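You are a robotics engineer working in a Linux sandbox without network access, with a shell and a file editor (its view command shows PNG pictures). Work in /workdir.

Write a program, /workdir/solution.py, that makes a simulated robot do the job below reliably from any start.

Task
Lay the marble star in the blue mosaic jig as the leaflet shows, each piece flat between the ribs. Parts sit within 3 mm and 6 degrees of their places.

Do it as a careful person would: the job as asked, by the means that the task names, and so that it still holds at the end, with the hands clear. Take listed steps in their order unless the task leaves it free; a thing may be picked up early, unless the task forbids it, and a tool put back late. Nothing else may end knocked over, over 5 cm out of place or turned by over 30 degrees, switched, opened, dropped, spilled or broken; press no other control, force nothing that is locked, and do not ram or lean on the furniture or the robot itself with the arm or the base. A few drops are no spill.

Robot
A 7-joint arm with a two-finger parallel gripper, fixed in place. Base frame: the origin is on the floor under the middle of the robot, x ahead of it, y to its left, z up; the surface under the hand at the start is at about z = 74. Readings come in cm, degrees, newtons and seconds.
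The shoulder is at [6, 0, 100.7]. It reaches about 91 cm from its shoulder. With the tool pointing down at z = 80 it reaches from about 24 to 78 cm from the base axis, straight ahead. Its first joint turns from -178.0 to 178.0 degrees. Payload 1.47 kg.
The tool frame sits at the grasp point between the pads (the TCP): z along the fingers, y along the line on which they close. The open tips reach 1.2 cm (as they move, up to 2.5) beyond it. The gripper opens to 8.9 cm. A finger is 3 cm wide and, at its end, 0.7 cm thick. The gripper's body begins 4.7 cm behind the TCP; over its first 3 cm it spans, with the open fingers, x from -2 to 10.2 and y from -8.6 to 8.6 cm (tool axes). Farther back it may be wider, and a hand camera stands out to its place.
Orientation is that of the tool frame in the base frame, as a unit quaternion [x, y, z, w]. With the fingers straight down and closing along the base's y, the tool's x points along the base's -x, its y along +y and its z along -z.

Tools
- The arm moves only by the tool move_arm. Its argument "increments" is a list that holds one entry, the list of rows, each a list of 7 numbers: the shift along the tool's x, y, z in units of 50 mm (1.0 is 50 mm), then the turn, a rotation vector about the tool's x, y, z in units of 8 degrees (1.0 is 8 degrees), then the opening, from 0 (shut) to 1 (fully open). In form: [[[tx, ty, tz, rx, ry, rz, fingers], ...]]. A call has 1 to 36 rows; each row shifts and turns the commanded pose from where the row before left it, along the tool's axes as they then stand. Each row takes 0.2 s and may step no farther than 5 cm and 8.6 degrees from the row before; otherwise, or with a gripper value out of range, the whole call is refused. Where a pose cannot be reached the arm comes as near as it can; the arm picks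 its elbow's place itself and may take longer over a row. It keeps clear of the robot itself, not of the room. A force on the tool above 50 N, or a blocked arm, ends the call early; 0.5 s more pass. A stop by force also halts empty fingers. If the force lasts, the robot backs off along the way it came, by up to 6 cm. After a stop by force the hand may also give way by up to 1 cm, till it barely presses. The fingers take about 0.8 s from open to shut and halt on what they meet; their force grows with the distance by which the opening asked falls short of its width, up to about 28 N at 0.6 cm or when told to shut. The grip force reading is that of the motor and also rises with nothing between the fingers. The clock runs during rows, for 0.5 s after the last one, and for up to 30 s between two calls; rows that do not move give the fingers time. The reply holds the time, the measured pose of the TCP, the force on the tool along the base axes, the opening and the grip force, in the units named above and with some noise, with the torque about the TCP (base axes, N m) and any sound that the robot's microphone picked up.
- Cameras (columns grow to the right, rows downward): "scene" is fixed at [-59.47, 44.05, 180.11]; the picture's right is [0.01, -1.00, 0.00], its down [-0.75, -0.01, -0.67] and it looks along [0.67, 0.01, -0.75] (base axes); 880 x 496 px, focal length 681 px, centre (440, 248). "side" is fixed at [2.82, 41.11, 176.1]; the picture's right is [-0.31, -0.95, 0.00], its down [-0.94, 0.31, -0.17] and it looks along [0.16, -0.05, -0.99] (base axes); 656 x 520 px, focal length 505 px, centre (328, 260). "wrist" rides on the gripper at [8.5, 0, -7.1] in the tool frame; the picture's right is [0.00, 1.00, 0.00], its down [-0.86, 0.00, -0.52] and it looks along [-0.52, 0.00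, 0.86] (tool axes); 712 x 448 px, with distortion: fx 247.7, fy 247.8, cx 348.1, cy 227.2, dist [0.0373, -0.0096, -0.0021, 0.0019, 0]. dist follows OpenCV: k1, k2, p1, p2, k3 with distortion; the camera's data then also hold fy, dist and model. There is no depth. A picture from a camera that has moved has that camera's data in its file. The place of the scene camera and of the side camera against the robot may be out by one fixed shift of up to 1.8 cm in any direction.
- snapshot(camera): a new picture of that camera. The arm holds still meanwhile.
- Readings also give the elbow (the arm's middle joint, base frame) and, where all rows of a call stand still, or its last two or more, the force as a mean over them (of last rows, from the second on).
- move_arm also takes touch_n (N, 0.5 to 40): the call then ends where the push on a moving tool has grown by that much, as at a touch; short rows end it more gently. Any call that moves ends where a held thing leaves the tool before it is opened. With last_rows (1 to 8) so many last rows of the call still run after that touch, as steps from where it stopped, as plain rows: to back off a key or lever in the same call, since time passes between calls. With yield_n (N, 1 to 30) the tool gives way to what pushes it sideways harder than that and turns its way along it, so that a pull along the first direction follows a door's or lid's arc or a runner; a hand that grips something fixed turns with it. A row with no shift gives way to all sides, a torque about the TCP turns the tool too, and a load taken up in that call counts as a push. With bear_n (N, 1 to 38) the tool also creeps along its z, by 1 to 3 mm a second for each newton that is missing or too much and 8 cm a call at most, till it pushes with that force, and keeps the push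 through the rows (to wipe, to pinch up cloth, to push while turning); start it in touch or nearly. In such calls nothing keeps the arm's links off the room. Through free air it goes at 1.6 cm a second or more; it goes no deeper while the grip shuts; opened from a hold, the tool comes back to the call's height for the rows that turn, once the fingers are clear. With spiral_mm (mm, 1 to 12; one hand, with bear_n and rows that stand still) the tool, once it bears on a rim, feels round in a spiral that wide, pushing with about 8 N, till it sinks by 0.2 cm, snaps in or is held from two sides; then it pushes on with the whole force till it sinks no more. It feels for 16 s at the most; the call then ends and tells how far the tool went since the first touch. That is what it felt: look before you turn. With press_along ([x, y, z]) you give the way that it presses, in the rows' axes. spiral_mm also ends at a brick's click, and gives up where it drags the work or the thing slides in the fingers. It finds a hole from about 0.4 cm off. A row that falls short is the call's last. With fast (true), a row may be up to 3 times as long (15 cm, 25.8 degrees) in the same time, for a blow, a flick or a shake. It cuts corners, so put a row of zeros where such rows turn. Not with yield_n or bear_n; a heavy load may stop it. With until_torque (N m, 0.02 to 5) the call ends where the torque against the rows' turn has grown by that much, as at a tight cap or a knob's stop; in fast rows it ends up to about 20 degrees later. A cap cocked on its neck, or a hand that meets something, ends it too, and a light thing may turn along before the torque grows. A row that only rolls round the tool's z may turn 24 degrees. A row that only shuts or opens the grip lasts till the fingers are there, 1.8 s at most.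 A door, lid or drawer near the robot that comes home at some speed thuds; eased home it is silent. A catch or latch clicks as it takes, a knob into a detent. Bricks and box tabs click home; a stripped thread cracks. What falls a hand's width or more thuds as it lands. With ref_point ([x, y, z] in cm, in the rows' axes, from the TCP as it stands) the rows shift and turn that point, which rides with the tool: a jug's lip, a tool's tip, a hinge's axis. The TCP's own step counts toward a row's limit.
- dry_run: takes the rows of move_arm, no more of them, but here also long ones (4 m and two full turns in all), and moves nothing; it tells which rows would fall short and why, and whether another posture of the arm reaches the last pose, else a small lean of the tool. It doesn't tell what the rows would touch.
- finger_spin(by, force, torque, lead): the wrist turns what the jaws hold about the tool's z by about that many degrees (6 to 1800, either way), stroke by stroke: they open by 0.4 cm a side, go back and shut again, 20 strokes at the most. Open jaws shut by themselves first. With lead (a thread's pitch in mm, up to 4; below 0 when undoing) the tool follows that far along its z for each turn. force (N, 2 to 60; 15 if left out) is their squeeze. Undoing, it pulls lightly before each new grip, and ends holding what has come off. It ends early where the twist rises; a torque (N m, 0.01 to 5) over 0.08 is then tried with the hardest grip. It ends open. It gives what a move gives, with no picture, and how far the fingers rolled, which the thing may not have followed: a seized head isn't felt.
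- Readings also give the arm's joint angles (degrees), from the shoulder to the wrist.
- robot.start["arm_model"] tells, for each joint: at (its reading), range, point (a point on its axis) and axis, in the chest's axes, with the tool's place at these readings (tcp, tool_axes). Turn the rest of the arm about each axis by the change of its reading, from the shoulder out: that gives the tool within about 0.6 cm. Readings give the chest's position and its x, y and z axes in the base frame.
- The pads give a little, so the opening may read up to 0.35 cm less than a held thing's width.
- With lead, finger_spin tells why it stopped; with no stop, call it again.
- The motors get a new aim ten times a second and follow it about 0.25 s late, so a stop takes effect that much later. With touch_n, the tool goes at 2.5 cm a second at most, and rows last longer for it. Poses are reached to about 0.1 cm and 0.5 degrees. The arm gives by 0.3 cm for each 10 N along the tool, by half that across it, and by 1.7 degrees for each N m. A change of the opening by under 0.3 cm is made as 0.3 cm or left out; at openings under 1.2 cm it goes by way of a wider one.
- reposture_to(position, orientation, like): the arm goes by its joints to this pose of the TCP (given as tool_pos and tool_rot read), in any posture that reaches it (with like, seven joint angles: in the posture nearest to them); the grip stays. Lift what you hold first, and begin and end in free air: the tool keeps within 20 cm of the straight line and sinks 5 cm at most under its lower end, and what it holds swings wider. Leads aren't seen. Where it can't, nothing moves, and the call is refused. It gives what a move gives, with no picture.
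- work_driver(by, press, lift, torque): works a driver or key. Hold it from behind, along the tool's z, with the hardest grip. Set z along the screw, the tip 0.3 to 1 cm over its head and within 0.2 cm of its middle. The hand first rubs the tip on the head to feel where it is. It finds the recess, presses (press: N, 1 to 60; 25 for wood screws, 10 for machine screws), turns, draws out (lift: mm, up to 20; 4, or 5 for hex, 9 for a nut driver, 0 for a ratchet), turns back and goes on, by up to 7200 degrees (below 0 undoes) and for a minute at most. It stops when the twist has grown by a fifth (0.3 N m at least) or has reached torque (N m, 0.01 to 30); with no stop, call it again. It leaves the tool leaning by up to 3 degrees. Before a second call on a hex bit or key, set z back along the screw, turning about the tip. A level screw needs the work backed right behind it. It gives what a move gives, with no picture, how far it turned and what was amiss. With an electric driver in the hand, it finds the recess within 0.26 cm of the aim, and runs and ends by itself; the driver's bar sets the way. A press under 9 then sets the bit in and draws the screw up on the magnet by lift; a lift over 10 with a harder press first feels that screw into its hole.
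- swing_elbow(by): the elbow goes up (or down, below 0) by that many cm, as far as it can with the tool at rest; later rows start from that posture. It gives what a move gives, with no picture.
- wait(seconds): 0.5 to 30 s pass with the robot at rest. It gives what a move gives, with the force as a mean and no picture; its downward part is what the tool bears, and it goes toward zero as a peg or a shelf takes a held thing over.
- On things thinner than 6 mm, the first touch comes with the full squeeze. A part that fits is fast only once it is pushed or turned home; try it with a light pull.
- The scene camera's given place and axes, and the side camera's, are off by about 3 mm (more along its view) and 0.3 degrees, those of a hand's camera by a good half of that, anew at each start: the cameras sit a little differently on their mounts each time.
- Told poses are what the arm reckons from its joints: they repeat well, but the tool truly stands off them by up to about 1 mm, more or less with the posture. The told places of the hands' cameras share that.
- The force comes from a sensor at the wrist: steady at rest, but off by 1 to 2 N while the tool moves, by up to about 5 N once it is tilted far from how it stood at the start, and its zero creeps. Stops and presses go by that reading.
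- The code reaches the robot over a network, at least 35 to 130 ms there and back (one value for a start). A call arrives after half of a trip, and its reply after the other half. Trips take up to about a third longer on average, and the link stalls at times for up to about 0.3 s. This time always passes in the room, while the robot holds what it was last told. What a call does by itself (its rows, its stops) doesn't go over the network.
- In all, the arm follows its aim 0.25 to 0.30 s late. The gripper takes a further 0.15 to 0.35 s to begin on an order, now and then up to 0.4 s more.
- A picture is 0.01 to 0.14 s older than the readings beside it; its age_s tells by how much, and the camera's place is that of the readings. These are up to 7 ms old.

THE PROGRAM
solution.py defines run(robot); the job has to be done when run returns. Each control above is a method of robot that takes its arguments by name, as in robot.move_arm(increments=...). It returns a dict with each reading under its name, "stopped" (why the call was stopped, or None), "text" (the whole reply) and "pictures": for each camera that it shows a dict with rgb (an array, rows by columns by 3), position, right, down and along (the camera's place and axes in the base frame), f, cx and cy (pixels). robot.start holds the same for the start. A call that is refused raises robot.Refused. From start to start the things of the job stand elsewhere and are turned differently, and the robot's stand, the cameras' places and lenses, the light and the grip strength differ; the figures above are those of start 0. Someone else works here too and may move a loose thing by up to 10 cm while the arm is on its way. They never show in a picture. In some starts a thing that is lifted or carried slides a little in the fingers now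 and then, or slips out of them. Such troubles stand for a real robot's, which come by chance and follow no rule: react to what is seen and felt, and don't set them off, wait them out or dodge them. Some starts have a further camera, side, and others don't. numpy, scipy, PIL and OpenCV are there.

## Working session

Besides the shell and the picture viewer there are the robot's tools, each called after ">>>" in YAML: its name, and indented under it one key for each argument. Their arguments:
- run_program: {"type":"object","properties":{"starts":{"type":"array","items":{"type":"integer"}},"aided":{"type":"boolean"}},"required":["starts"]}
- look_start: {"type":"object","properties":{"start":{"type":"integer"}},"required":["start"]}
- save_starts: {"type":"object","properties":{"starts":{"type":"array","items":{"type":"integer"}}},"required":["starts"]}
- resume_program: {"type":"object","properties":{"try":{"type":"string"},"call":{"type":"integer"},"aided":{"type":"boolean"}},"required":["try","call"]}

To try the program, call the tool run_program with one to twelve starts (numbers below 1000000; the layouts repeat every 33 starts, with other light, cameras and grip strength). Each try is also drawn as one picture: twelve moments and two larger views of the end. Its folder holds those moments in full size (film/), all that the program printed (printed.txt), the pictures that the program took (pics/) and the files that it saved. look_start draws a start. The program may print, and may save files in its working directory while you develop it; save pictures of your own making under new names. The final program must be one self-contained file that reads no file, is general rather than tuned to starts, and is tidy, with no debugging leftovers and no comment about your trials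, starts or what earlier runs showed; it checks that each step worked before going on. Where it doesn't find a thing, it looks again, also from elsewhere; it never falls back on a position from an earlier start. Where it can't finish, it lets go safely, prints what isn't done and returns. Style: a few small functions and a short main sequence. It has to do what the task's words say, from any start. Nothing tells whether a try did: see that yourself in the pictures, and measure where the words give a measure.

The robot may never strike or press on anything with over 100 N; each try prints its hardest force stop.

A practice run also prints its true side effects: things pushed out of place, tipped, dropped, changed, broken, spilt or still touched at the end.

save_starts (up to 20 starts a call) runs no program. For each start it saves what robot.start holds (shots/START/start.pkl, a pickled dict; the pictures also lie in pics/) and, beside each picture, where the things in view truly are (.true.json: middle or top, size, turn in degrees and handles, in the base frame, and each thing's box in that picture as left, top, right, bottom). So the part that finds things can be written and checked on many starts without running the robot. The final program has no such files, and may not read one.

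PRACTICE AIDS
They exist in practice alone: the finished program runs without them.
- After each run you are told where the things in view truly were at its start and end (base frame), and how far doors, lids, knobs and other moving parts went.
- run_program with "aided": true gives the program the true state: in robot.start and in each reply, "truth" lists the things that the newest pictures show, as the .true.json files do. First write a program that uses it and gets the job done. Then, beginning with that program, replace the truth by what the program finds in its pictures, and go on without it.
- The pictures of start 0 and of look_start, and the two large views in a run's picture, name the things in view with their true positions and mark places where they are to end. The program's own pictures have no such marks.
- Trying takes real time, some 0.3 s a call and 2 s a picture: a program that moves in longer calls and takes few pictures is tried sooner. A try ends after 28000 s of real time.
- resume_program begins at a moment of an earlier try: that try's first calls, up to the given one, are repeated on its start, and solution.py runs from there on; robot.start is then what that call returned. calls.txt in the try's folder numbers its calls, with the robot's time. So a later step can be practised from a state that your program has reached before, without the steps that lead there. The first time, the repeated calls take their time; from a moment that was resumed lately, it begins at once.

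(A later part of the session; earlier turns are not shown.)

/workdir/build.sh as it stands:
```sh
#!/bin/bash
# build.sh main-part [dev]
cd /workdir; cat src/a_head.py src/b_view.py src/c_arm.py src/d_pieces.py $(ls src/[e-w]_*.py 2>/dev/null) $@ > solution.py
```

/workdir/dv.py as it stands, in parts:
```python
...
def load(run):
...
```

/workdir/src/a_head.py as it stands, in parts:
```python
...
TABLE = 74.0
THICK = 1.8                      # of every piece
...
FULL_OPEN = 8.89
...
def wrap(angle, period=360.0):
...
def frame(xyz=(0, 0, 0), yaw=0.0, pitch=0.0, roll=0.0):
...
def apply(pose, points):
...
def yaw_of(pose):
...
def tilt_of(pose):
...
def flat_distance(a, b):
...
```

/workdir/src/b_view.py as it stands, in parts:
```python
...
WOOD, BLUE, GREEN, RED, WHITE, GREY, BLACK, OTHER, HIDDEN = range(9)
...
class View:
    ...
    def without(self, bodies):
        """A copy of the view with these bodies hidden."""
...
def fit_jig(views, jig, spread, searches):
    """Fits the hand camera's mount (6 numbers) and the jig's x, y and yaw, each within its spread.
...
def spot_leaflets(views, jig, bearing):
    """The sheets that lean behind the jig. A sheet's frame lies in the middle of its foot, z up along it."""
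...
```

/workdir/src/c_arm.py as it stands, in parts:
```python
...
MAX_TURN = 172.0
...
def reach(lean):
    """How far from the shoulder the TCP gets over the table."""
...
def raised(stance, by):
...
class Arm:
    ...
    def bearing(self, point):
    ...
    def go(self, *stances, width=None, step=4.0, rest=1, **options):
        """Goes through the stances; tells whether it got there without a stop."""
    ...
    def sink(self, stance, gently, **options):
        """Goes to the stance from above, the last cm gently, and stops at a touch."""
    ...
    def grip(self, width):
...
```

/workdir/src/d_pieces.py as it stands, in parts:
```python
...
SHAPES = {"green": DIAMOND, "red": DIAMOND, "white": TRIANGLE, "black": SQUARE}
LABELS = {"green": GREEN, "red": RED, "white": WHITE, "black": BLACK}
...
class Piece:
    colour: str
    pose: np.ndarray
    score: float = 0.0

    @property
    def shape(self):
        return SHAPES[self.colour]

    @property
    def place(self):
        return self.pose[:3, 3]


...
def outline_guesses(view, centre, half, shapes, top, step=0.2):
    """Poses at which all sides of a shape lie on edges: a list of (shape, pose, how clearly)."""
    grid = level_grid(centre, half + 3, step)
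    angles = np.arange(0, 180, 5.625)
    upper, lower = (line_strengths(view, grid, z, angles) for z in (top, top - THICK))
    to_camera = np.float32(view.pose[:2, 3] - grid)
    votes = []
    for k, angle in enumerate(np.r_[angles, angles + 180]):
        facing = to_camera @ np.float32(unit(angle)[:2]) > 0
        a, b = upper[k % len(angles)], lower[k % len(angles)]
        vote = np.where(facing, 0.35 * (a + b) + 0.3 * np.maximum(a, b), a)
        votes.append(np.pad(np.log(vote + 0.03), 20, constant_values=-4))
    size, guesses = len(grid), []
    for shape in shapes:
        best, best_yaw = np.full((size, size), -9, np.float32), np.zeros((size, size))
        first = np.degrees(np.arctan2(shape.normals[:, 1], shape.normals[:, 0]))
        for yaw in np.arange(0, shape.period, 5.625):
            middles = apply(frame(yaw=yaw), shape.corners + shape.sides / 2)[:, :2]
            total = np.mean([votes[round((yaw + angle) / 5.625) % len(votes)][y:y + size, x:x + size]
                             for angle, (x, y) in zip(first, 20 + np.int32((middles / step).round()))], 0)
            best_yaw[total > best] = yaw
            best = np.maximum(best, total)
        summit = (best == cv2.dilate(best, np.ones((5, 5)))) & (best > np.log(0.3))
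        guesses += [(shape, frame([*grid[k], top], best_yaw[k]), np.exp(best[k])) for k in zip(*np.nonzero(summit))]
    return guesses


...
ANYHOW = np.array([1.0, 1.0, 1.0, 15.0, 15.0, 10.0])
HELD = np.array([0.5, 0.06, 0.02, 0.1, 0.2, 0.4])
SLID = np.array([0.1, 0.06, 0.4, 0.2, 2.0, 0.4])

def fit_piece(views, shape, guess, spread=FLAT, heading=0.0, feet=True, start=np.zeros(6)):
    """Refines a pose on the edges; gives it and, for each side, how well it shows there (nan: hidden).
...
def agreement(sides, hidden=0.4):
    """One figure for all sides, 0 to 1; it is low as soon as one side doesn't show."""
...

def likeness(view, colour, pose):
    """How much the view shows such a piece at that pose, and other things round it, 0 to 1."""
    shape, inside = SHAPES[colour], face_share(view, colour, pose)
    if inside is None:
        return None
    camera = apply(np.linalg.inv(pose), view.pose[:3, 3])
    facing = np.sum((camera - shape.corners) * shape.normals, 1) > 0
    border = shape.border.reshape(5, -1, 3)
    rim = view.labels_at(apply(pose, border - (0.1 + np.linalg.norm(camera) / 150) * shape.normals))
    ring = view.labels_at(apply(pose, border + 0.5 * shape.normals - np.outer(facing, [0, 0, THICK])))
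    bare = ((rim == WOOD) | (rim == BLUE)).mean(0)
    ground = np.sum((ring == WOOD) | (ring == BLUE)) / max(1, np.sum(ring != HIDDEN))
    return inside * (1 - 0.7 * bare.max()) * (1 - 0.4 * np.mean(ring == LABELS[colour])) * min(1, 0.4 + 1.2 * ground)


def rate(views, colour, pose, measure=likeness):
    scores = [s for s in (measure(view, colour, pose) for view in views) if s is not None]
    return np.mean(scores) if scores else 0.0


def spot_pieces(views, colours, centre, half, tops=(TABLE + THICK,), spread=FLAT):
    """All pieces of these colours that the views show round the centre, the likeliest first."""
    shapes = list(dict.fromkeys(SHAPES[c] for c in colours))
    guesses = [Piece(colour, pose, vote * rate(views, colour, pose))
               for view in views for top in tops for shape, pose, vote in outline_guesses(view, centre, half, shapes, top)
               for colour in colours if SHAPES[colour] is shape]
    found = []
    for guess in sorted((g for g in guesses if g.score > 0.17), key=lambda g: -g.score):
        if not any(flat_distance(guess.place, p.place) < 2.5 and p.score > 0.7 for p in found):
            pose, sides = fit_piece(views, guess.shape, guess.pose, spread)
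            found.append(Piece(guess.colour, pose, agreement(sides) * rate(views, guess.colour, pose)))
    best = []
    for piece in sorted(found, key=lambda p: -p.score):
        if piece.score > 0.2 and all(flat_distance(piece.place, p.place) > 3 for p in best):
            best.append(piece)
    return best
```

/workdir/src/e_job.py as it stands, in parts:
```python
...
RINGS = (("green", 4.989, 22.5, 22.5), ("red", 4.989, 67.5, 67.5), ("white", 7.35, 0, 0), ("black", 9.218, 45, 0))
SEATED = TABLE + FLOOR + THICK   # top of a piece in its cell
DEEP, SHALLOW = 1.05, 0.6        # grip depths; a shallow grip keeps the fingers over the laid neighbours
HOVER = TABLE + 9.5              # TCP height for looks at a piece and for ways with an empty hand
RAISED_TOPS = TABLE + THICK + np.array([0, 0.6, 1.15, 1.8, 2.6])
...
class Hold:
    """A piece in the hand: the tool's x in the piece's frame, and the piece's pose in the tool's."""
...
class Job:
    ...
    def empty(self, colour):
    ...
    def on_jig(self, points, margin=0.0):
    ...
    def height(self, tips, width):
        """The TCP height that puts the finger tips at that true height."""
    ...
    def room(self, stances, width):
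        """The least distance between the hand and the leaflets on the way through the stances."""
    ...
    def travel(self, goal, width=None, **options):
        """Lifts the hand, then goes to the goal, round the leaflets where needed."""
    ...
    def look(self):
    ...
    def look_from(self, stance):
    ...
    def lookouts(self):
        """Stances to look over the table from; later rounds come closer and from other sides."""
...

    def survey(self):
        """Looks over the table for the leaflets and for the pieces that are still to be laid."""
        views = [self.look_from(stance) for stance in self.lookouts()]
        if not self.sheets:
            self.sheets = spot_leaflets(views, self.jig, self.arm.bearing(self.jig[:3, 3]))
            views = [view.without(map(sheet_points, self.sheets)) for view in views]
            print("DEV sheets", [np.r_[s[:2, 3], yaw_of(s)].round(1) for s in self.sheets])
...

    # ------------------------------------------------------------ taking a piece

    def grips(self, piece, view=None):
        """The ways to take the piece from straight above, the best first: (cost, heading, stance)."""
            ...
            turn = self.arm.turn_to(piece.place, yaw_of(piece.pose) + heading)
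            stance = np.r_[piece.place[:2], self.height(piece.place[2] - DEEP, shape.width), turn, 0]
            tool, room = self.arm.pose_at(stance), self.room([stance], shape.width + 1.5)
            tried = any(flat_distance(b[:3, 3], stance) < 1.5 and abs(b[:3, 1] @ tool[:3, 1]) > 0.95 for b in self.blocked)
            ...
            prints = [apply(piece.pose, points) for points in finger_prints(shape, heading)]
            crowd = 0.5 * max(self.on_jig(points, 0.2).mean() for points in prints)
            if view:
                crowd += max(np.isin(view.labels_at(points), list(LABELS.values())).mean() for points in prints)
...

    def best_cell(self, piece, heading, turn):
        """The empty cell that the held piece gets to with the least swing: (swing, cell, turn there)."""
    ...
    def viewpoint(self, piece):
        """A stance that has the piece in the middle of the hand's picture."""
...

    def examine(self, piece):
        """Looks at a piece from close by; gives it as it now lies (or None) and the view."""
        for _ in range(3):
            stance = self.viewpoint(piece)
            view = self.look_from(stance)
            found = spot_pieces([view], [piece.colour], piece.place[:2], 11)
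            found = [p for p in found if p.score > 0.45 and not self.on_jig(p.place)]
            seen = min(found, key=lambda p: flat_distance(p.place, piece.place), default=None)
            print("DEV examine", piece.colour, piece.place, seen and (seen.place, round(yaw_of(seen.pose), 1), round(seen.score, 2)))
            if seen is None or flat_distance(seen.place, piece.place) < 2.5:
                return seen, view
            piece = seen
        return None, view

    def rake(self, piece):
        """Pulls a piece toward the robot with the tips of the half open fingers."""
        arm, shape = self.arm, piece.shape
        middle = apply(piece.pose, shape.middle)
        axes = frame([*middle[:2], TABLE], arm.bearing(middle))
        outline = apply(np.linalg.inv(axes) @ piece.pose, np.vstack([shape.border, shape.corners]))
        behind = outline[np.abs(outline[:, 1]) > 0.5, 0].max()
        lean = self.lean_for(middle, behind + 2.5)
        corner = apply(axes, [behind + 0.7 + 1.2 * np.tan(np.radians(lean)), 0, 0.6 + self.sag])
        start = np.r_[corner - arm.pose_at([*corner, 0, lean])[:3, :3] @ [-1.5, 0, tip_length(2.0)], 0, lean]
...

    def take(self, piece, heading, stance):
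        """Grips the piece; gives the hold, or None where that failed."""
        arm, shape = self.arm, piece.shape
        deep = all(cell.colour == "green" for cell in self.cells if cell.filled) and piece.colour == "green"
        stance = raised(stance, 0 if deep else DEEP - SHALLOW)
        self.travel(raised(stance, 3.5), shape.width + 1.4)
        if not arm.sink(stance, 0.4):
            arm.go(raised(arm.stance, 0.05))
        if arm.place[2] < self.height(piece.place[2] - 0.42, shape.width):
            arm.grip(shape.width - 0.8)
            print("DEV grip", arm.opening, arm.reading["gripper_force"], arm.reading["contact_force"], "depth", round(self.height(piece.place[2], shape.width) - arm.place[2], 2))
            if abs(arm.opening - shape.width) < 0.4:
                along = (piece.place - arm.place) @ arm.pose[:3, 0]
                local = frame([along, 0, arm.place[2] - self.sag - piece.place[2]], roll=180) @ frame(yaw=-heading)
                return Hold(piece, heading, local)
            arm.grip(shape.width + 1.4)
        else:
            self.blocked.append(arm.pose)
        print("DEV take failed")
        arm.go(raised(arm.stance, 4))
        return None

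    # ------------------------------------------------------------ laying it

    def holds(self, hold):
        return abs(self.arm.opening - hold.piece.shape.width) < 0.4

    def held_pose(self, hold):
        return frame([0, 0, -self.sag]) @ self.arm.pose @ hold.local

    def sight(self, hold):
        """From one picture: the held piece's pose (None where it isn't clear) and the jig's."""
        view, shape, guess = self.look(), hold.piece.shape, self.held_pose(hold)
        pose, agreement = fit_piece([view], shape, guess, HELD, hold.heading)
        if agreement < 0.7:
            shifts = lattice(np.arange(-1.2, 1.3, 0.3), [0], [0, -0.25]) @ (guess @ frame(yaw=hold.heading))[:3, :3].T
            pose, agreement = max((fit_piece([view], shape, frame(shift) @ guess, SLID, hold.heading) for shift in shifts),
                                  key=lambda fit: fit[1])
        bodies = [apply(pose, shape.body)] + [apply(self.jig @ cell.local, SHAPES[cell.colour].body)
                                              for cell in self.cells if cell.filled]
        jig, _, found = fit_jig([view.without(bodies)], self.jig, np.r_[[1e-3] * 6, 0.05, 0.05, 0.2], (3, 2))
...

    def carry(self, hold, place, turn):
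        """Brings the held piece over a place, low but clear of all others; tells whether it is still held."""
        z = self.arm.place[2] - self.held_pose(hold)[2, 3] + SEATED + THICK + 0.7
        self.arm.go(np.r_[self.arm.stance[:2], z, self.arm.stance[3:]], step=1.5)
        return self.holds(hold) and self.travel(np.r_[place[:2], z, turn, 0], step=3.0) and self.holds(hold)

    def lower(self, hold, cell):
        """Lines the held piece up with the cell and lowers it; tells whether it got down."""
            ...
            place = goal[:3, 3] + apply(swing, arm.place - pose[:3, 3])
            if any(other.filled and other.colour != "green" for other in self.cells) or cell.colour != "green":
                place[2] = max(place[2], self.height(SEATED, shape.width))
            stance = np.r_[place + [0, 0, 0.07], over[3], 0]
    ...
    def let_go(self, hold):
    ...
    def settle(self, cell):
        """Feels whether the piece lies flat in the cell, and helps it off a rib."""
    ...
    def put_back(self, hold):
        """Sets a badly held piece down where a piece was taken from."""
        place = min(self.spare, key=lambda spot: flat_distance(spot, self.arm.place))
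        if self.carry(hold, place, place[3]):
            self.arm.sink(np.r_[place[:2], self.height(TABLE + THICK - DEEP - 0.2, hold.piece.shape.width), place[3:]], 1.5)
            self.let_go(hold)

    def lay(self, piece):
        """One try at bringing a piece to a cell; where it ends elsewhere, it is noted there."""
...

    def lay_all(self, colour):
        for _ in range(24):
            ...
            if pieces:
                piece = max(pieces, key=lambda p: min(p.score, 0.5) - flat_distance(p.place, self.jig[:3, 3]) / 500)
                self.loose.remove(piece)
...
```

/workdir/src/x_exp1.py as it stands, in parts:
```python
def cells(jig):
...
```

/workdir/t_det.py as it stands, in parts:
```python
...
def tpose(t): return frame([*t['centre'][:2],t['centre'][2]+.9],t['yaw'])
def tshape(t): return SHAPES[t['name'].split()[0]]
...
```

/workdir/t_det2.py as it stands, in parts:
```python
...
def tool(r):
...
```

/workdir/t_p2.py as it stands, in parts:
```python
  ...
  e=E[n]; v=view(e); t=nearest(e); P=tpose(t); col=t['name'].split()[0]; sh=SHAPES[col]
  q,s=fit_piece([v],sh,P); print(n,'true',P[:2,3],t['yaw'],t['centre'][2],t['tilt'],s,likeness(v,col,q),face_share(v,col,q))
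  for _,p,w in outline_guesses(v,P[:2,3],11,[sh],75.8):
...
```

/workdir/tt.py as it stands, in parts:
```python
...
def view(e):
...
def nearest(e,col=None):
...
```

View /workdir/v/a.png

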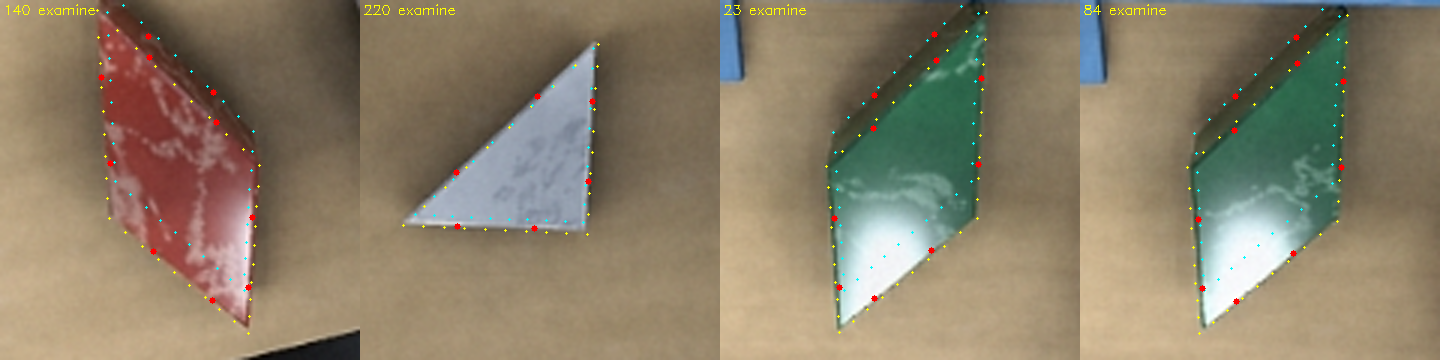

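```bash
cd /workdir; sed -i 's/(best > np.log(0.3))/(best > np.log(0.22))/; s/if g.score > 0.17), key/if g.score > 0.14), key/' src/d_pieces.py; ./build.sh; python t_x.py x 007; cat > t_h.py <<'EOF'
from tt import *
import re
R=[]
for run in sys.argv[1:]:
  d=glob.glob(f'runs/{run}*')[0]; L=load(run)
  for e in L:
    if 'sight' in e['tag']:
        t=nearest(e); T=tool(e['reading']); P=tpose(t); sh=tshape(t); v=view(e); col=t['name'].split()[0]
        h=min(sh.grips,key=lambda g:abs(wrap(t['yaw']+g-yaw_of(T)))); loc=(np.linalg.inv(T)@P)[:3,3]
        G=T@frame([loc[0],0,loc[2]],roll=180)@frame(yaw=-h)
        p,s=fit_piece([v],sh,G,HELD,h); p2,s2=fit_piece([v],sh,G,np.array([1,.06,1,.1,.2,.4]),h)
        f=lambda p:(np.linalg.inv(T)@p)[:3,3]-loc
        print(e['n'],col[0],f(p),round(wrap(yaw_of(p)-yaw_of(G)),1),s,'|',f(p2),s2); R.append([*f(p),*f(p2)])
print(np.mean(R,0),np.std(R,0))
EOF
python t_h.py 007
```

```text
36 true [0.69 0.82 0.91] 0.00:007/140/red 0.65:007/220/whi 0.71:007/427/bla 0.71:007/471/bla 0.73:007/126/red 0.74:007/444/bla 0.75:007/484/bla 0.77:007/414/bla 0.82:007/38/gre 0.82:007/458/bla
12 false 0.48:007/438/gre/(46, 11) 0.46:007/431/gre/(46, 11) 0.43:007/440/gre/(47, 11) 0.35:007/206/whi/(44, 9) 0.29:007/192/bla/(0, 55) 0.28:007/84/gre/(13, 40) 0.26:007/147/whi/(43, 24) 0.25:007/126/whi/(11, 68) 0.24:007/266/bla/(0, 55) 0.24:007/206/bla/(28, 11)
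err [0.03 0.01 0.18] [0.05 0.04 0.46] [0.12 0.09 1.21] s each 0.3544191981470862
29 g [-0.    0.04 -0.  ] -0.1 [0.97 0.94 0.87 1.  ] | [ 0.02  0.04 -0.02] [0.97 0.96 0.86 1.  ]
44 g [ 0.05 -0.04  0.  ] 0.0 [0.99 0.97  nan 0.9 ] | [ 0.01 -0.06  0.08] [0.99 0.97  nan 0.91]
66 g [-0.09 -0.03 -0.  ] 0.2 [0.76  nan 0.96 0.89] | [-0.07 -0.04 -0.02] [0.78  nan 0.93 0.89]
70 g [-0.05  0.    0.  ] 0.0 [0.76  nan 0.94 0.87] | [-0.07  0.01  0.03] [0.75  nan 0.92 0.87]
74 g [-0.07 -0.05 -0.  ] 0.0 [0.75  nan 0.91 0.88] | [-0.07 -0.05 -0.  ] [0.75  nan 0.92 0.88]
90 g [-0.03 -0.02  0.  ] -0.1 [0.88  nan 0.92 0.99] | [-0.06 -0.    0.07] [0.89  nan 0.9  0.99]
104 g [0.02 0.02 0.01] 0.5 [1.   0.97 0.89 0.83] | [-0.02  0.03  0.06] [1.   0.99 0.89 0.98]
118 r [ 0.1   0.06 -0.01] 0.2 [0.92 0.99 0.91  nan] | [ 0.17  0.03 -0.14] [0.99 1.   0.93  nan]
132 r [ 0.06  0.02 -0.01] -0.4 [0.93 0.68 0.94 0.88] | [ 0.18  0.02 -0.16] [0.91 0.98 0.95 0.99]
155 r [ 0.03  0.01 -0.01] -0.0 [0.9  0.98 0.89 0.3 ] | [ 0.19  0.03 -0.19] [0.9  0.99 0.91 0.98]
169 r [ 0.06  0.02 -0.01] -0.0 [0.69 0.68 0.87 0.98] | [ 0.19  0.03 -0.18] [0.99 1.   0.92 0.99]
183 w [-0.    0.08 -0.  ] 0.0 [0.93  nan 1.  ] | [ 0.17  0.03 -0.2 ] [0.93  nan 1.  ]
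198 w [-0.01  0.05 -0.  ] 0.1 [0.94  nan 0.99] | [ 0.34 -0.03 -0.41] [0.93  nan 1.  ]
212 w [-0.03  0.03 -0.  ] 0.0 [0.91  nan 1.  ] | [ 0.01  0.02 -0.04] [0.9 nan 1. ]
234 w [ 0.01 -0.02  0.  ] 0.1 [0.99  nan 0.94] | [-0.06 -0.04  0.08] [0.99  nan 0.94]
248 b [ 0.04 -0.03  0.  ] 0.1 [0.83  nan 0.99  nan] | [-0.01 -0.03  0.06] [0.87  nan 1.    nan]
252 b [ 0.02 -0.04  0.01] 0.0 [0.81  nan 0.98  nan] | [-0.05 -0.04  0.08] [0.86  nan 1.    nan]
256 b [-0.04  0.05  0.01] 0.1 [0.84  nan 0.99  nan] | [-0.09  0.05  0.06] [0.87  nan 1.    nan]
272 b [ 0.01 -0.02  0.  ] 0.1 [0.85  nan 0.9   nan] | [ 0.   -0.02  0.02] [0.86  nan 0.9   nan]
285 b [-0.05 -0.02  0.01] -0.0 [0.9   nan 0.97  nan] | [-0.11 -0.02  0.07] [0.92  nan 1.    nan]
298 b [-0.01 -0.06  0.  ] -0.1 [0.91  nan 0.99  nan] | [-0.03 -0.06  0.04] [0.91  nan 1.    nan]
312 b [ 0.01 -0.01  0.  ] -0.0 [0.99  nan 0.88  nan] | [ 0.   -0.01  0.  ] [0.99  nan 0.88  nan]
316 b [ 0.05 -0.    0.01] -0.0 [0.95  nan 0.92  nan] | [ 0.   -0.    0.08] [0.96  nan 0.92  nan]
320 b [-0.04 -0.03 -0.  ] 0.0 [0.95  nan 0.87  nan] | [-0.04 -0.03 -0.  ] [0.95  nan 0.87  nan]
333 b [-0.08 -0.03  0.  ] 0.1 [0.98  nan 0.86  nan] | [-0.12 -0.03  0.04] [0.98  nan 0.87  nan]
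346 b [-0.02 -0.03  0.  ] 0.1 [0.99  nan 0.85  nan] | [-0.05 -0.03  0.04] [1.    nan 0.86  nan]
359 b [-0.02 -0.09  0.01] 0.0 [0.95  nan 0.88  nan] | [-0.11 -0.09  0.1 ] [1.    nan 0.89  nan]
372 b [-0.01 -0.05  0.01] 0.0 [0.94  nan 0.8   nan] | [-0.1  -0.05  0.11] [1.    nan 0.86  nan]
385 b [-0.05  0.    0.  ] 0.1 [0.99  nan 0.84  nan] | [-0.08  0.    0.04] [1.    nan 0.86  nan]
407 b [ 0.1  -0.03  0.  ] 0.0 [ nan 0.88  nan 0.97] | [ 0.09 -0.03  0.02] [ nan 0.88  nan 0.98]
420 b [ 0.06 -0.07  0.01] 0.0 [ nan 0.91  nan 0.99] | [ 0.03 -0.07  0.05] [ nan 0.92  nan 1.  ]
464 b [ 0.07 -0.03  0.01] 0.0 [ nan 0.93  nan 0.98] | [ 0.04 -0.03  0.05] [ nan 0.94  nan 0.98]
477 b [ 0.06 -0.03  0.01] -0.0 [ nan 0.91  nan 0.93] | [-0.01 -0.03  0.1 ] [ nan 0.93  nan 1.  ]
490 b [-0.01  0.   -0.01] -0.1 [ nan 0.93  nan 0.99] | [ 0.02  0.   -0.04] [ nan 0.94  nan 1.  ]
494 b [0.07 0.   0.  ] 0.0 [ nan 0.93  nan 0.99] | [0.04 0.   0.03] [ nan 0.94  nan 1.  ]
498 b [ 0.07 -0.04 -0.01] 0.0 [ nan 0.78  nan 0.94] | [ 0.12 -0.04 -0.08] [ nan 0.79  nan 0.99]
[ 0.01 -0.01  0.    0.01 -0.01 -0.01] [0.05 0.04 0.01 0.1  0.03 0.11]
```

```bash
cd /workdir; cat > t_p3.py <<'EOF'
from tt import *
L=load(sys.argv[1]); E={e['n']:e for e in L}
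for n in map(int,sys.argv[2:]):
  e=E[n]; v=view(e); t=nearest(e); P=tpose(t); col=t['name'].split()[0]; sh=SHAPES[col]; c=tool(e['reading'])[:3,3]
  for _,p,w in outline_guesses(v,c,11,[sh],75.8):
    if flat_distance(p[:,3],P[:,3])<2: q,s=fit_piece([v],sh,p); print('   ',round(w,2),p[:2,3],yaw_of(p),likeness(v,col,p),q[:2,3],round(yaw_of(q),1),s)
  print([(p.colour,p.place,p.score) for p in spot_pieces([v],list(SHAPES),c,11)])
EOF
python t_p3.py 007 140
```

```text
    0.41 [28.21 24.37] 50.62500000000001 0.29500000000000004 [28.21 24.13] 49.2 [0.85 0.99 1.   0.74]
    0.27 [29.61 24.77] 50.62500000000001 0.25728 [29.35 24.76] 50.4 [0.71 0.54 0.99 0.68]
    0.27 [28.81 25.97] 45.00000000000001 0.17848000000000003 [28.86 25.86] 47.6 [0.29 0.82 0.76 0.52]
[('white', array([33.31, 19.33, 75.8 ]), np.float64(0.9320364836389653))]
```

```bash
cd /workdir; python - <<'EOF'
s=open('/workdir/src/d_pieces.py').read()
s=s.replace('''def likeness(view, colour, pose):
    """How much the view shows such a piece at that pose, and other things round it, 0 to 1."""''','''def likeness(view, colour, pose, slack):
    """How much the view shows such a piece within the slack of that pose, and other things round it, 0 to 1."""''')
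s=s.replace("border - (0.1 + np.linalg.norm(camera) / 150)","border - (slack + np.linalg.norm(camera) / 150)")
s=s.replace('''    ground = np.sum((ring == WOOD) | (ring == BLUE)) / max(1, np.sum(ring != HIDDEN))
''','''    ground = np.sum((ring <= RED) & (ring != LABELS[colour])) / max(1, np.sum(ring != HIDDEN))
''')
s=s.replace('''def rate(views, colour, pose, measure=likeness):
    scores = [s for s in (measure(view, colour, pose) for view in views) if s is not None]
    return np.mean(scores) if scores else 0.0
''','''def rate(views, colour, pose, slack=0.1):
    scores = [s for s in (likeness(view, colour, pose, slack) for view in views) if s is not None]
    return np.mean(scores) if scores else 0.0
''')
s=s.replace("vote * rate(views, colour, pose))","vote * rate(views, colour, pose, 0.45))")
s=s.replace("if g.score > 0.14), key","if g.score > 0.18), key")
s=s.replace("SLID = np.array([0.1, 0.06, 0.4, 0.2, 2.0, 0.4])","SLID = np.array([0.04, 0.06, 0.4, 0.1, 1.0, 0.4])")
s=s.replace('''    @property
    def place(self):
        return self.pose[:3, 3]
''','''    @property
    def place(self):
        return self.pose[:3, 3]

    @property
    def on_table(self):
        return self.place[2] < TABLE + THICK + 0.25 and tilt_of(self.pose) < 5
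''')
open('/workdir/src/d_pieces.py','w').write(s)

s=open('/workdir/src/e_job.py').read()
s=s.replace("DEEP, SHALLOW = 1.05, 0.6 ","DEEP, SHALLOW = 1.1, 0.85")
i=s.index("    def survey(self):"); j=s.index("    # ------------------------------------------------------------ taking a piece")
s=s[:i]+'''    def spot(self, views, colours, centre, half, anyhow):
        """The pieces in the views that aren't laid; anyhow takes in those that lie on other things."""
        found = spot_pieces(views, colours, centre[:2], half, *((RAISED_TOPS, ANYHOW) if anyhow else ()))
        laid = [(self.jig @ cell.local)[:3, 3] for cell in self.cells if cell.filled]
        return [p for p in found if not (p.on_table and self.on_jig(p.place))
                and all(np.linalg.norm(p.place - place) > 1.2 for place in laid)
                and flat_distance(p.place, self.jig[:3, 3]) < 48 and flat_distance(p.place, self.arm.shoulder) < reach(55)]

    def survey(self):
        """Looks over the table for the leaflets and for the pieces that are still to be laid."""
        views = [self.look_from(stance) for stance in self.lookouts()]
        if not self.sheets:
            self.sheets = spot_leaflets(views, self.jig, self.arm.bearing(self.jig[:3, 3]))
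            views = [view.without(map(sheet_points, self.sheets)) for view in views]
            print("DEV sheets", [np.r_[s[:2, 3], yaw_of(s)].round(1) for s in self.sheets])
        self.loose = self.spot(views, [colour for colour in SHAPES if self.empty(colour)], self.jig[:3, 3], 46, self.surveys > 0)
        self.surveys += 1
        print("DEV survey", [(p.colour[0], *p.place.round(), round(p.score, 2)) for p in self.loose])

'''+s[j:]
i=s.index("    def examine(self"); j=s.index("    def rake(")
s=s[:i]+'''    def examine(self, piece):
        """Looks at a piece from close by; gives it as it now lies (or None) and the view."""
        for _ in range(3):
            stance = self.viewpoint(piece)
            view = self.look_from(stance)
            found = [p for p in self.spot([view], [piece.colour], piece.place, 11, False) if p.score > 0.6]
            if not piece.on_table or not any(flat_distance(p.place, piece.place) < 2.5 for p in found):
                views = [view, self.look_from(self.other_side(stance))]
                found = [p for p in self.spot(views, [piece.colour], piece.place, 11, True) if p.score > 0.45] or found
            seen = min(found, key=lambda p: flat_distance(p.place, piece.place), default=None)
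            print("DEV examine", piece.colour, piece.place, seen and (seen.place, round(yaw_of(seen.pose), 1), round(tilt_of(seen.pose)), round(seen.score, 2)))
            if seen is None or flat_distance(seen.place, piece.place) < 2.5:
                return seen, view
            piece = seen
        return None, view

    def other_side(self, stance):
        """A stance from which the camera sees the same spot from another side."""
        turns = [turn for turn in stance[3] + np.array([100, -100, 60, -60]) if abs(turn) < MAX_TURN]
        stances = [np.r_[stance[:2], stance[2] + up, turn, stance[4]] for up in (1, 8) for turn in turns]
        return max(stances, key=lambda s: min(2.5, self.room([s], FULL_OPEN)))

'''+s[j:]
s=s.replace('''            stance = np.r_[piece.place[:2], self.height(piece.place[2] - DEEP, shape.width), turn, 0]
''','''            stance = np.r_[apply(piece.pose, [0, 0, -0.6])[:2], self.height(piece.place[2] - DEEP, shape.width), turn, 0]
''')
s=s.replace('''            crowd = 0.5 * max(self.on_jig(points, 0.2).mean() for points in prints)
''','''            crowd = 0.5 * max(self.on_jig(points, 0.2).mean() for points in prints) + 4 * abs(piece.pose[:3, 2] @ tool[:3, 1])
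''')
i=s.index("    def take(self"); j=s.index("    def carry(")
s=s[:i]+'''    def take(self, piece, heading, stance):
        """Grips the piece; gives the hold, or None where that failed."""
        arm, shape = self.arm, piece.shape
        wide = shape.width + (1.4 if piece.on_table else 2.0)
        stance = raised(stance, DEEP - SHALLOW if piece.on_table and self.crowded(piece.colour) else 0)
        self.travel(raised(stance, 3.5), wide)
        if not arm.sink(stance, 0.4):
            arm.go(raised(arm.stance, 0.05))
        hold = None
        if arm.place[2] < self.height(piece.place[2] - 0.42, shape.width):
            arm.grip(shape.width - 0.8)
            print("DEV grip", arm.opening, arm.reading["gripper_force"], arm.reading["contact_force"], "depth", round(self.height(piece.place[2], shape.width) - arm.place[2], 2))
            hold = self.check_grip(piece, heading)
        if hold is None:
            print("DEV take failed")
            self.blocked.append(arm.pose)
            arm.grip(wide)
            arm.go(raised(arm.stance, 4))
        return hold

    def check_grip(self, piece, heading):
        """Sees how the piece sits in the shut fingers; gives the hold, or None where it isn't held well."""
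        tool = self.tool()
        along = (piece.place - tool[:3, 3]) @ tool[:3, 0]
        hold = Hold(piece, heading, frame([along, 0, tool[2, 3] - piece.place[2]], roll=180) @ frame(yaw=-heading))
        if not self.holds(hold):
            return None
        if piece.on_table:
            pose, sides = fit_piece([self.look()], piece.shape, tool @ hold.local, HELD, heading)
            print("DEV check", (np.linalg.inv(tool) @ pose)[:3, 3], round(along, 2), sides)
            hold.local = np.linalg.inv(tool) @ pose
            if agreement(sides, 0.9) < 0.4:
                return None
        return hold

    # ------------------------------------------------------------ laying it

    def crowded(self, colour):
        """Whether the cells of this colour have laid neighbours; the first ring has none."""
        return colour != RINGS[0][0] or any(cell.filled for cell in self.cells[4:])

    def tool(self):
        return frame([0, 0, -self.sag]) @ self.arm.pose

    def holds(self, hold):
        return abs(self.arm.opening - hold.piece.shape.width) < 0.4

    def sight(self, hold):
        """From one picture: the held piece's pose (None where it isn't clear) and the jig's."""
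        view, shape, guess = self.look(), hold.piece.shape, self.tool() @ hold.local
        fits = [fit_piece([view], shape, guess, SLID, hold.heading, start=[0, 0, -slid, 0, 0, 0]) for slid in (0, 0.25, 0.5)]
        pose, sides = max(fits, key=lambda fit: agreement(fit[1], 0.9) - 0.2 * abs(fit[0][2, 3] - guess[2, 3]))
        bodies = [apply(pose, shape.body)] + [apply(self.jig @ cell.local, SHAPES[cell.colour].body)
                                              for cell in self.cells if cell.filled]
        jig, _, found = fit_jig([view.without(bodies)], self.jig, np.r_[[1e-3] * 6, 0.05, 0.05, 0.2], (3, 2))
        print("DEV sight", (np.linalg.inv(self.arm.pose) @ pose)[:3, 3] - (np.linalg.inv(self.arm.pose) @ guess)[:3, 3], "tilt", round(tilt_of(pose), 1), sides, "jig", self.arm.pose[:3, :3].T @ (apply(jig @ np.linalg.inv(self.jig), pose[:3, 3]) - pose[:3, 3]), round(yaw_of(jig) - yaw_of(self.jig), 2), round(found, 2))
        clear = agreement(sides, 0.9) > 0.4 and tilt_of(pose) < 4 and pose[2, 3] < guess[2, 3] + 0.15
        return (pose if clear else None), jig

'''+s[j:]
s=s.replace('''        z = self.arm.place[2] - self.held_pose(hold)[2, 3] + SEATED + THICK + 0.7
''','''        z = self.sag + hold.local[2, 3] + SEATED + THICK + (0.9 if hold.piece.on_table else 2.5)
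''')
s=s.replace('''            if any(other.filled and other.colour != "green" for other in self.cells) or cell.colour != "green":
''','''            if self.crowded(cell.colour):
''')
s=s.replace('''        if self.carry(hold, place, place[3]):
            self.arm.sink(np.r_[place[:2], self.height(TABLE + THICK - DEEP - 0.2, hold.piece.shape.width), place[3:]], 1.5)
''','''        if self.carry(hold, place, place[3]):
            self.arm.sink(np.r_[place[:2], self.height(TABLE + 0.4, hold.piece.shape.width), place[3:]], 2.0)
''')
i=s.index("    def lay(self")
s=s[:i]+'''    def cell_under(self, piece):
        """The empty cell that the piece lies in or all but in, if any."""
        for cell in self.empty(piece.colour):
            off = np.linalg.inv(self.jig @ cell.local) @ piece.pose
            if np.linalg.norm(off[:3, 3]) < 0.7 and abs(wrap(yaw_of(off), piece.shape.period)) < 10:
                return cell
        return None

    def bring(self, hold):
        """Brings the held piece to a cell, or else back to the table; tells whether it is laid."""
        _, cell, turn = self.best_cell(hold.piece, hold.heading, self.arm.stance[3])
        if hold.piece.on_table and self.carry(hold, (self.jig @ cell.local)[:3, 3], turn) and self.lower(hold, cell):
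            self.let_go(hold)
            cell.filled = self.settle(cell)
        elif self.holds(hold):
            self.put_back(hold)
        return cell.filled

    def lay(self, piece):
        """One try at laying a piece; where it ends outside a cell, it is noted there."""
        piece, view = self.examine(piece)
        if piece is None:
            return
        self.loose = [p for p in self.loose if flat_distance(p.place, piece.place) > 3]
        cell, ways = self.cell_under(piece), self.grips(piece, view)
        if cell and self.settle(cell):
            cell.filled = True
        elif not ways:
            self.loose.append(self.rake(piece))
        elif not (hold := self.take(piece, *ways[0][1:])):
            self.loose.append(piece)
        else:
            self.spare += [self.arm.stance] * piece.on_table
            if not self.bring(hold):
                print("DEV stray", self.arm.place)
                place = [*self.arm.place[:2], RAISED_TOPS[1]]
                self.loose.append(Piece(piece.colour, frame(place, yaw_of(self.tool() @ hold.local)), 1.0))

'''+s[s.index("    def lay_all("):]
s=s.replace("key=lambda p: min(p.score, 0.5) - flat_distance(p.place, self.jig[:3, 3]) / 500)","key=lambda p: min(p.score, 0.6) + 0.05 * (not p.on_table) - flat_distance(p.place, self.jig[:3, 3]) / 1000)")
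s=s.replace("self.spare += [self.arm.stance] * piece.on_table","if piece.on_table:\n                self.spare.append(self.arm.stance)")
open('/workdir/src/e_job.py','w').write(s)
EOF
sed -i 's/likeness(v,col,q)/likeness(v,col,q,.1)/; s/likeness(v,col,p)/likeness(v,col,p,.45)/' t_p2.py t_p3.py; ./build.sh; python t_x.py x 007;  python t_x.py s 007; ./build.sh src/z_dev.py; python -c "import solution"
```

```text
36 true [0.71 0.82 0.91] 0.65:007/220/whi 0.71:007/427/bla 0.71:007/471/bla 0.73:007/126/red 0.74:007/444/bla 0.75:007/484/bla 0.77:007/414/bla 0.81:007/140/red 0.82:007/38/gre 0.82:007/458/bla
11 false 0.53:007/431/whi/(52, 16) 0.48:007/438/gre/(46, 11) 0.43:007/440/gre/(47, 11) 0.36:007/206/whi/(44, 9) 0.29:007/192/bla/(0, 55) 0.28:007/84/gre/(13, 40) 0.27:007/431/gre/(46, 10) 0.24:007/266/bla/(0, 55) 0.24:007/206/bla/(28, 11) 0.24:007/23/gre/(13, 40)
err [0.03 0.01 0.18] [0.05 0.04 0.46] [0.12 0.09 1.21] s each 0.36364741658055505
18 true [0.73 0.79 0.83] 0.72:007/446/bla 0.73:007/14/gre 0.77:007/14/bla 0.78:007/14/whi 0.79:007/14/bla 0.79:007/14/whi 0.81:007/14/red 0.82:007/14/gre 0.83:007/14/red 0.83:007/14/whi
8 false 0.42:007/14/gre/(46, 11) 0.38:007/14/bla/(52, 18) 0.33:007/14/bla/(54, 20) 0.29:007/14/red/(62, 27) 0.28:007/446/bla/(0, 93) 0.22:007/446/red/(-6, 86) 0.22:007/14/bla/(9, 31) 0.21:007/14/whi/(51, 9)
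err [ 0.08 -0.06  0.09] [0.07 0.06 0.4 ] [0.17 0.16 0.82] s each 13.550135493278503
```

>>> run_program:
  starts: [0,23,31]
  aided: true

```text
start 0: the program ran to its end; ended at 503 s after 289 calls; force stops 0; side effects: none; picture: runs/008_start0/film.png
truly, at the start (base frame, cm): green marble diamond middle [11.3, 40.3, 74.9], turned 146.0 degrees; red marble diamond middle [16.5, 58.8, 74.9], turned 132.0 degrees; green marble diamond middle [40.2, 33.0, 74.9], turned 51.0 degrees; red marble diamond middle [49.6, 45.4, 74.9], turned 125.0 degrees; green marble diamond middle [46.7, 38.6, 74.9], turned 134.0 degrees; red marble diamond middle [28.2, 24.1, 74.9], turned 49.0 degrees; green marble diamond middle [26.0, 32.5, 74.9], turned -156.0 degrees; red marble diamond middle [15.2, 28.6, 74.9], turned 147.0 degrees; white marble triangle middle [12.4, 51.6, 74.9], turned -176.0 degrees; white marble triangle middle [33.3, 19.3, 74.9], turned 147.0 degrees; white marble triangle middle [35.2, 62.3, 74.9], turned 36.0 degrees; white marble triangle middle [64.1, 44.9, 74.9], turned 80.0 degrees; black marble square middle [-0.2, 55.0, 74.9], turned 154.0 degrees; black marble square middle [42.0, 22.1, 74.9], turned 120.0 degrees; black marble square middle [26.9, 59.5, 74.9], turned 105.0 degrees; black marble square middle [54.5, 30.6, 74.9], turned -56.0 degrees
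truly, at the end (base frame, cm): green marble diamond middle [37.1, 44.0, 75.7], turned 158.0 degrees; red marble diamond middle [30.6, 50.5, 75.7], turned 113.0 degrees; green marble diamond middle [30.5, 41.3, 75.7], turned 67.0 degrees; red marble diamond middle [34.4, 41.2, 75.7], turned 113.0 degrees; green marble diamond middle [27.9, 47.8, 75.7], turned 158.0 degrees; red marble diamond middle [37.0, 47.7, 75.7], turned 22.0 degrees; green marble diamond middle [34.3, 50.5, 75.7], turned -112.0 degrees; red marble diamond middle [27.9, 44.0, 75.7], turned -158.0 degrees; white marble triangle middle [27.2, 51.2, 75.7], turned 135.0 degrees; white marble triangle middle [27.2, 40.7, 75.7], turned -135.0 degrees; white marble triangle middle [37.7, 51.2, 75.7], turned 45.0 degrees; white marble triangle middle [37.8, 40.7, 75.7], turned -45.0 degrees; black marble square middle [32.4, 55.1, 75.7], turned 135.0 degrees; black marble square middle [41.7, 45.9, 75.7], turned 135.0 degrees; black marble square middle [23.2, 45.9, 75.7], turned 135.0 degrees; black marble square middle [32.5, 36.7, 75.7], turned -45.0 degrees

start 23: the program ran to its end; ended at 990 s after 554 calls; force stops 0; side effects: none; picture: runs/008_start23/film.png
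truly, at the start (base frame, cm): green marble diamond middle [43.2, 24.7, 74.9], turned -26.0 degrees; red marble diamond middle [54.7, 25.5, 74.9], turned 24.0 degrees; green marble diamond middle [79.7, -20.7, 74.9], turned -100.0 degrees; red marble diamond middle [79.7, 36.2, 74.9], turned 164.0 degrees; green marble diamond middle [72.2, -7.1, 74.9], turned -38.0 degrees; red marble diamond middle [43.5, -5.6, 74.9], turned -178.0 degrees; green marble diamond middle [43.4, 3.4, 74.9], turned 148.0 degrees; red marble diamond middle [44.3, 16.5, 74.9], turned 13.0 degrees; white marble triangle middle [50.4, 35.1, 74.9], turned 168.0 degrees; white marble triangle middle [35.8, -15.3, 74.9], turned -38.0 degrees; white marble triangle middle [63.9, 35.4, 74.9], turned -14.0 degrees; white marble triangle middle [58.9, -13.3, 74.9], turned -4.0 degrees; black marble square middle [66.9, 25.7, 74.9], turned -111.0 degrees; black marble square middle [52.1, -16.1, 74.9], turned -77.0 degrees; black marble square middle [43.2, 33.0, 74.9], turned 168.0 degrees; black marble square middle [44.5, -13.8, 74.9], turned -95.0 degrees
truly, at the end (base frame, cm): green marble diamond middle [58.5, 14.2, 75.7], turned -67.0 degrees; red marble diamond middle [65.1, 7.5, 75.7], turned -22.0 degrees; green marble diamond middle [55.9, 7.6, 75.7], turned -158.0 degrees; red marble diamond middle [79.7, 36.2, 74.9], turned 164.0 degrees; green marble diamond middle [65.1, 11.4, 75.7], turned 23.0 degrees; red marble diamond middle [62.3, 14.0, 75.7], turned -112.0 degrees; green marble diamond middle [62.3, 5.0, 75.7], turned 113.0 degrees; red marble diamond middle [55.7, 11.4, 75.7], turned -22.0 degrees; white marble triangle middle [53.0, 9.6, 75.7], turned -180.0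 degrees; white marble triangle middle [60.3, 16.9, 75.7], turned 90.0 degrees; white marble triangle middle [60.4, 2.1, 75.7], turned -90.0 degrees; white marble triangle middle [67.8, 9.4, 75.7], turned 0.0 degrees; black marble square middle [67.0, 3.0, 75.7], turned -180.0 degrees; black marble square middle [53.9, 3.0, 75.7], turned -90.0 degrees; black marble square middle [53.8, 16.1, 75.7], turned -180.0 degrees; black marble square middle [66.9, 16.0, 75.7], turned -90.0 degrees

start 31: the program ran to its end; ended at 801 s after 426 calls; force stops 0; side effects: none; picture: runs/008_start31/film.png
truly, at the start (base frame, cm): green marble diamond middle [9.3, 51.8, 74.9], turned 54.0 degrees; red marble diamond middle [22.4, 66.9, 74.9], turned -131.0 degrees; green marble diamond middle [39.9, 38.4, 74.9], turned 29.0 degrees; red marble diamond middle [18.3, 59.0, 74.9], turned 130.0 degrees; green marble diamond middle [49.4, 50.6, 74.9], turned 62.0 degrees; red marble diamond middle [32.0, 28.8, 74.9], turned 38.0 degrees; green marble diamond middle [23.7, 35.2, 74.9], turned -22.0 degrees; red marble diamond middle [17.1, 44.6, 74.9], turned -75.0 degrees; white marble triangle middle [8.9, 64.6, 74.9], turned -33.0 degrees; white marble triangle middle [36.8, 19.3, 74.9], turned -56.0 degrees; white marble triangle middle [32.4, 79.8, 74.9], turned -37.0 degrees; white marble triangle middle [49.0, 32.8, 74.9], turned 36.0 degrees; black marble square middle [1.3, 54.7, 74.9], turned -41.0 degrees; black marble square middle [42.7, 28.1, 74.9], turned -42.0 degrees; black marble square middle [19.5, 74.0, 74.9], turned -33.0 degrees; black marble square middle [55.9, 44.7, 74.9], turned 169.0 degrees
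truly, at the end (base frame, cm): green marble diamond middle [27.9, 54.8, 75.7], turned -21.0 degrees; red marble diamond middle [37.2, 54.9, 75.7], turned -158.0 degrees; green marble diamond middle [34.3, 57.6, 75.7], turned 67.0 degrees; red marble diamond middle [34.4, 48.4, 75.7], turned 112.0 degrees; green marble diamond middle [30.6, 48.3, 75.7], turned 68.0 degrees; red marble diamond middle [27.9, 51.1, 75.7], turned 23.0 degrees; green marble diamond middle [37.0, 51.1, 75.7], turned -22.0 degrees; red marble diamond middle [30.5, 57.7, 75.7], turned -68.0 degrees; white marble triangle middle [37.7, 47.7, 75.7], turned -45.0 degrees; white marble triangle middle [27.3, 58.3, 75.7], turned 135.0 degrees; white marble triangle middle [27.3, 47.8, 75.7], turned -135.0 degrees; white marble triangle middle [37.7, 58.2, 75.7], turned 45.0 degrees; black marble square middle [32.5, 62.2, 75.7], turned -45.0 degrees; black marble square middle [32.5, 43.7, 75.7], turned -45.0 degrees; black marble square middle [41.8, 53.0, 75.7], turned -45.0 degrees; black marble square middle [23.3, 52.9, 75.7], turned -135.0 degrees
```

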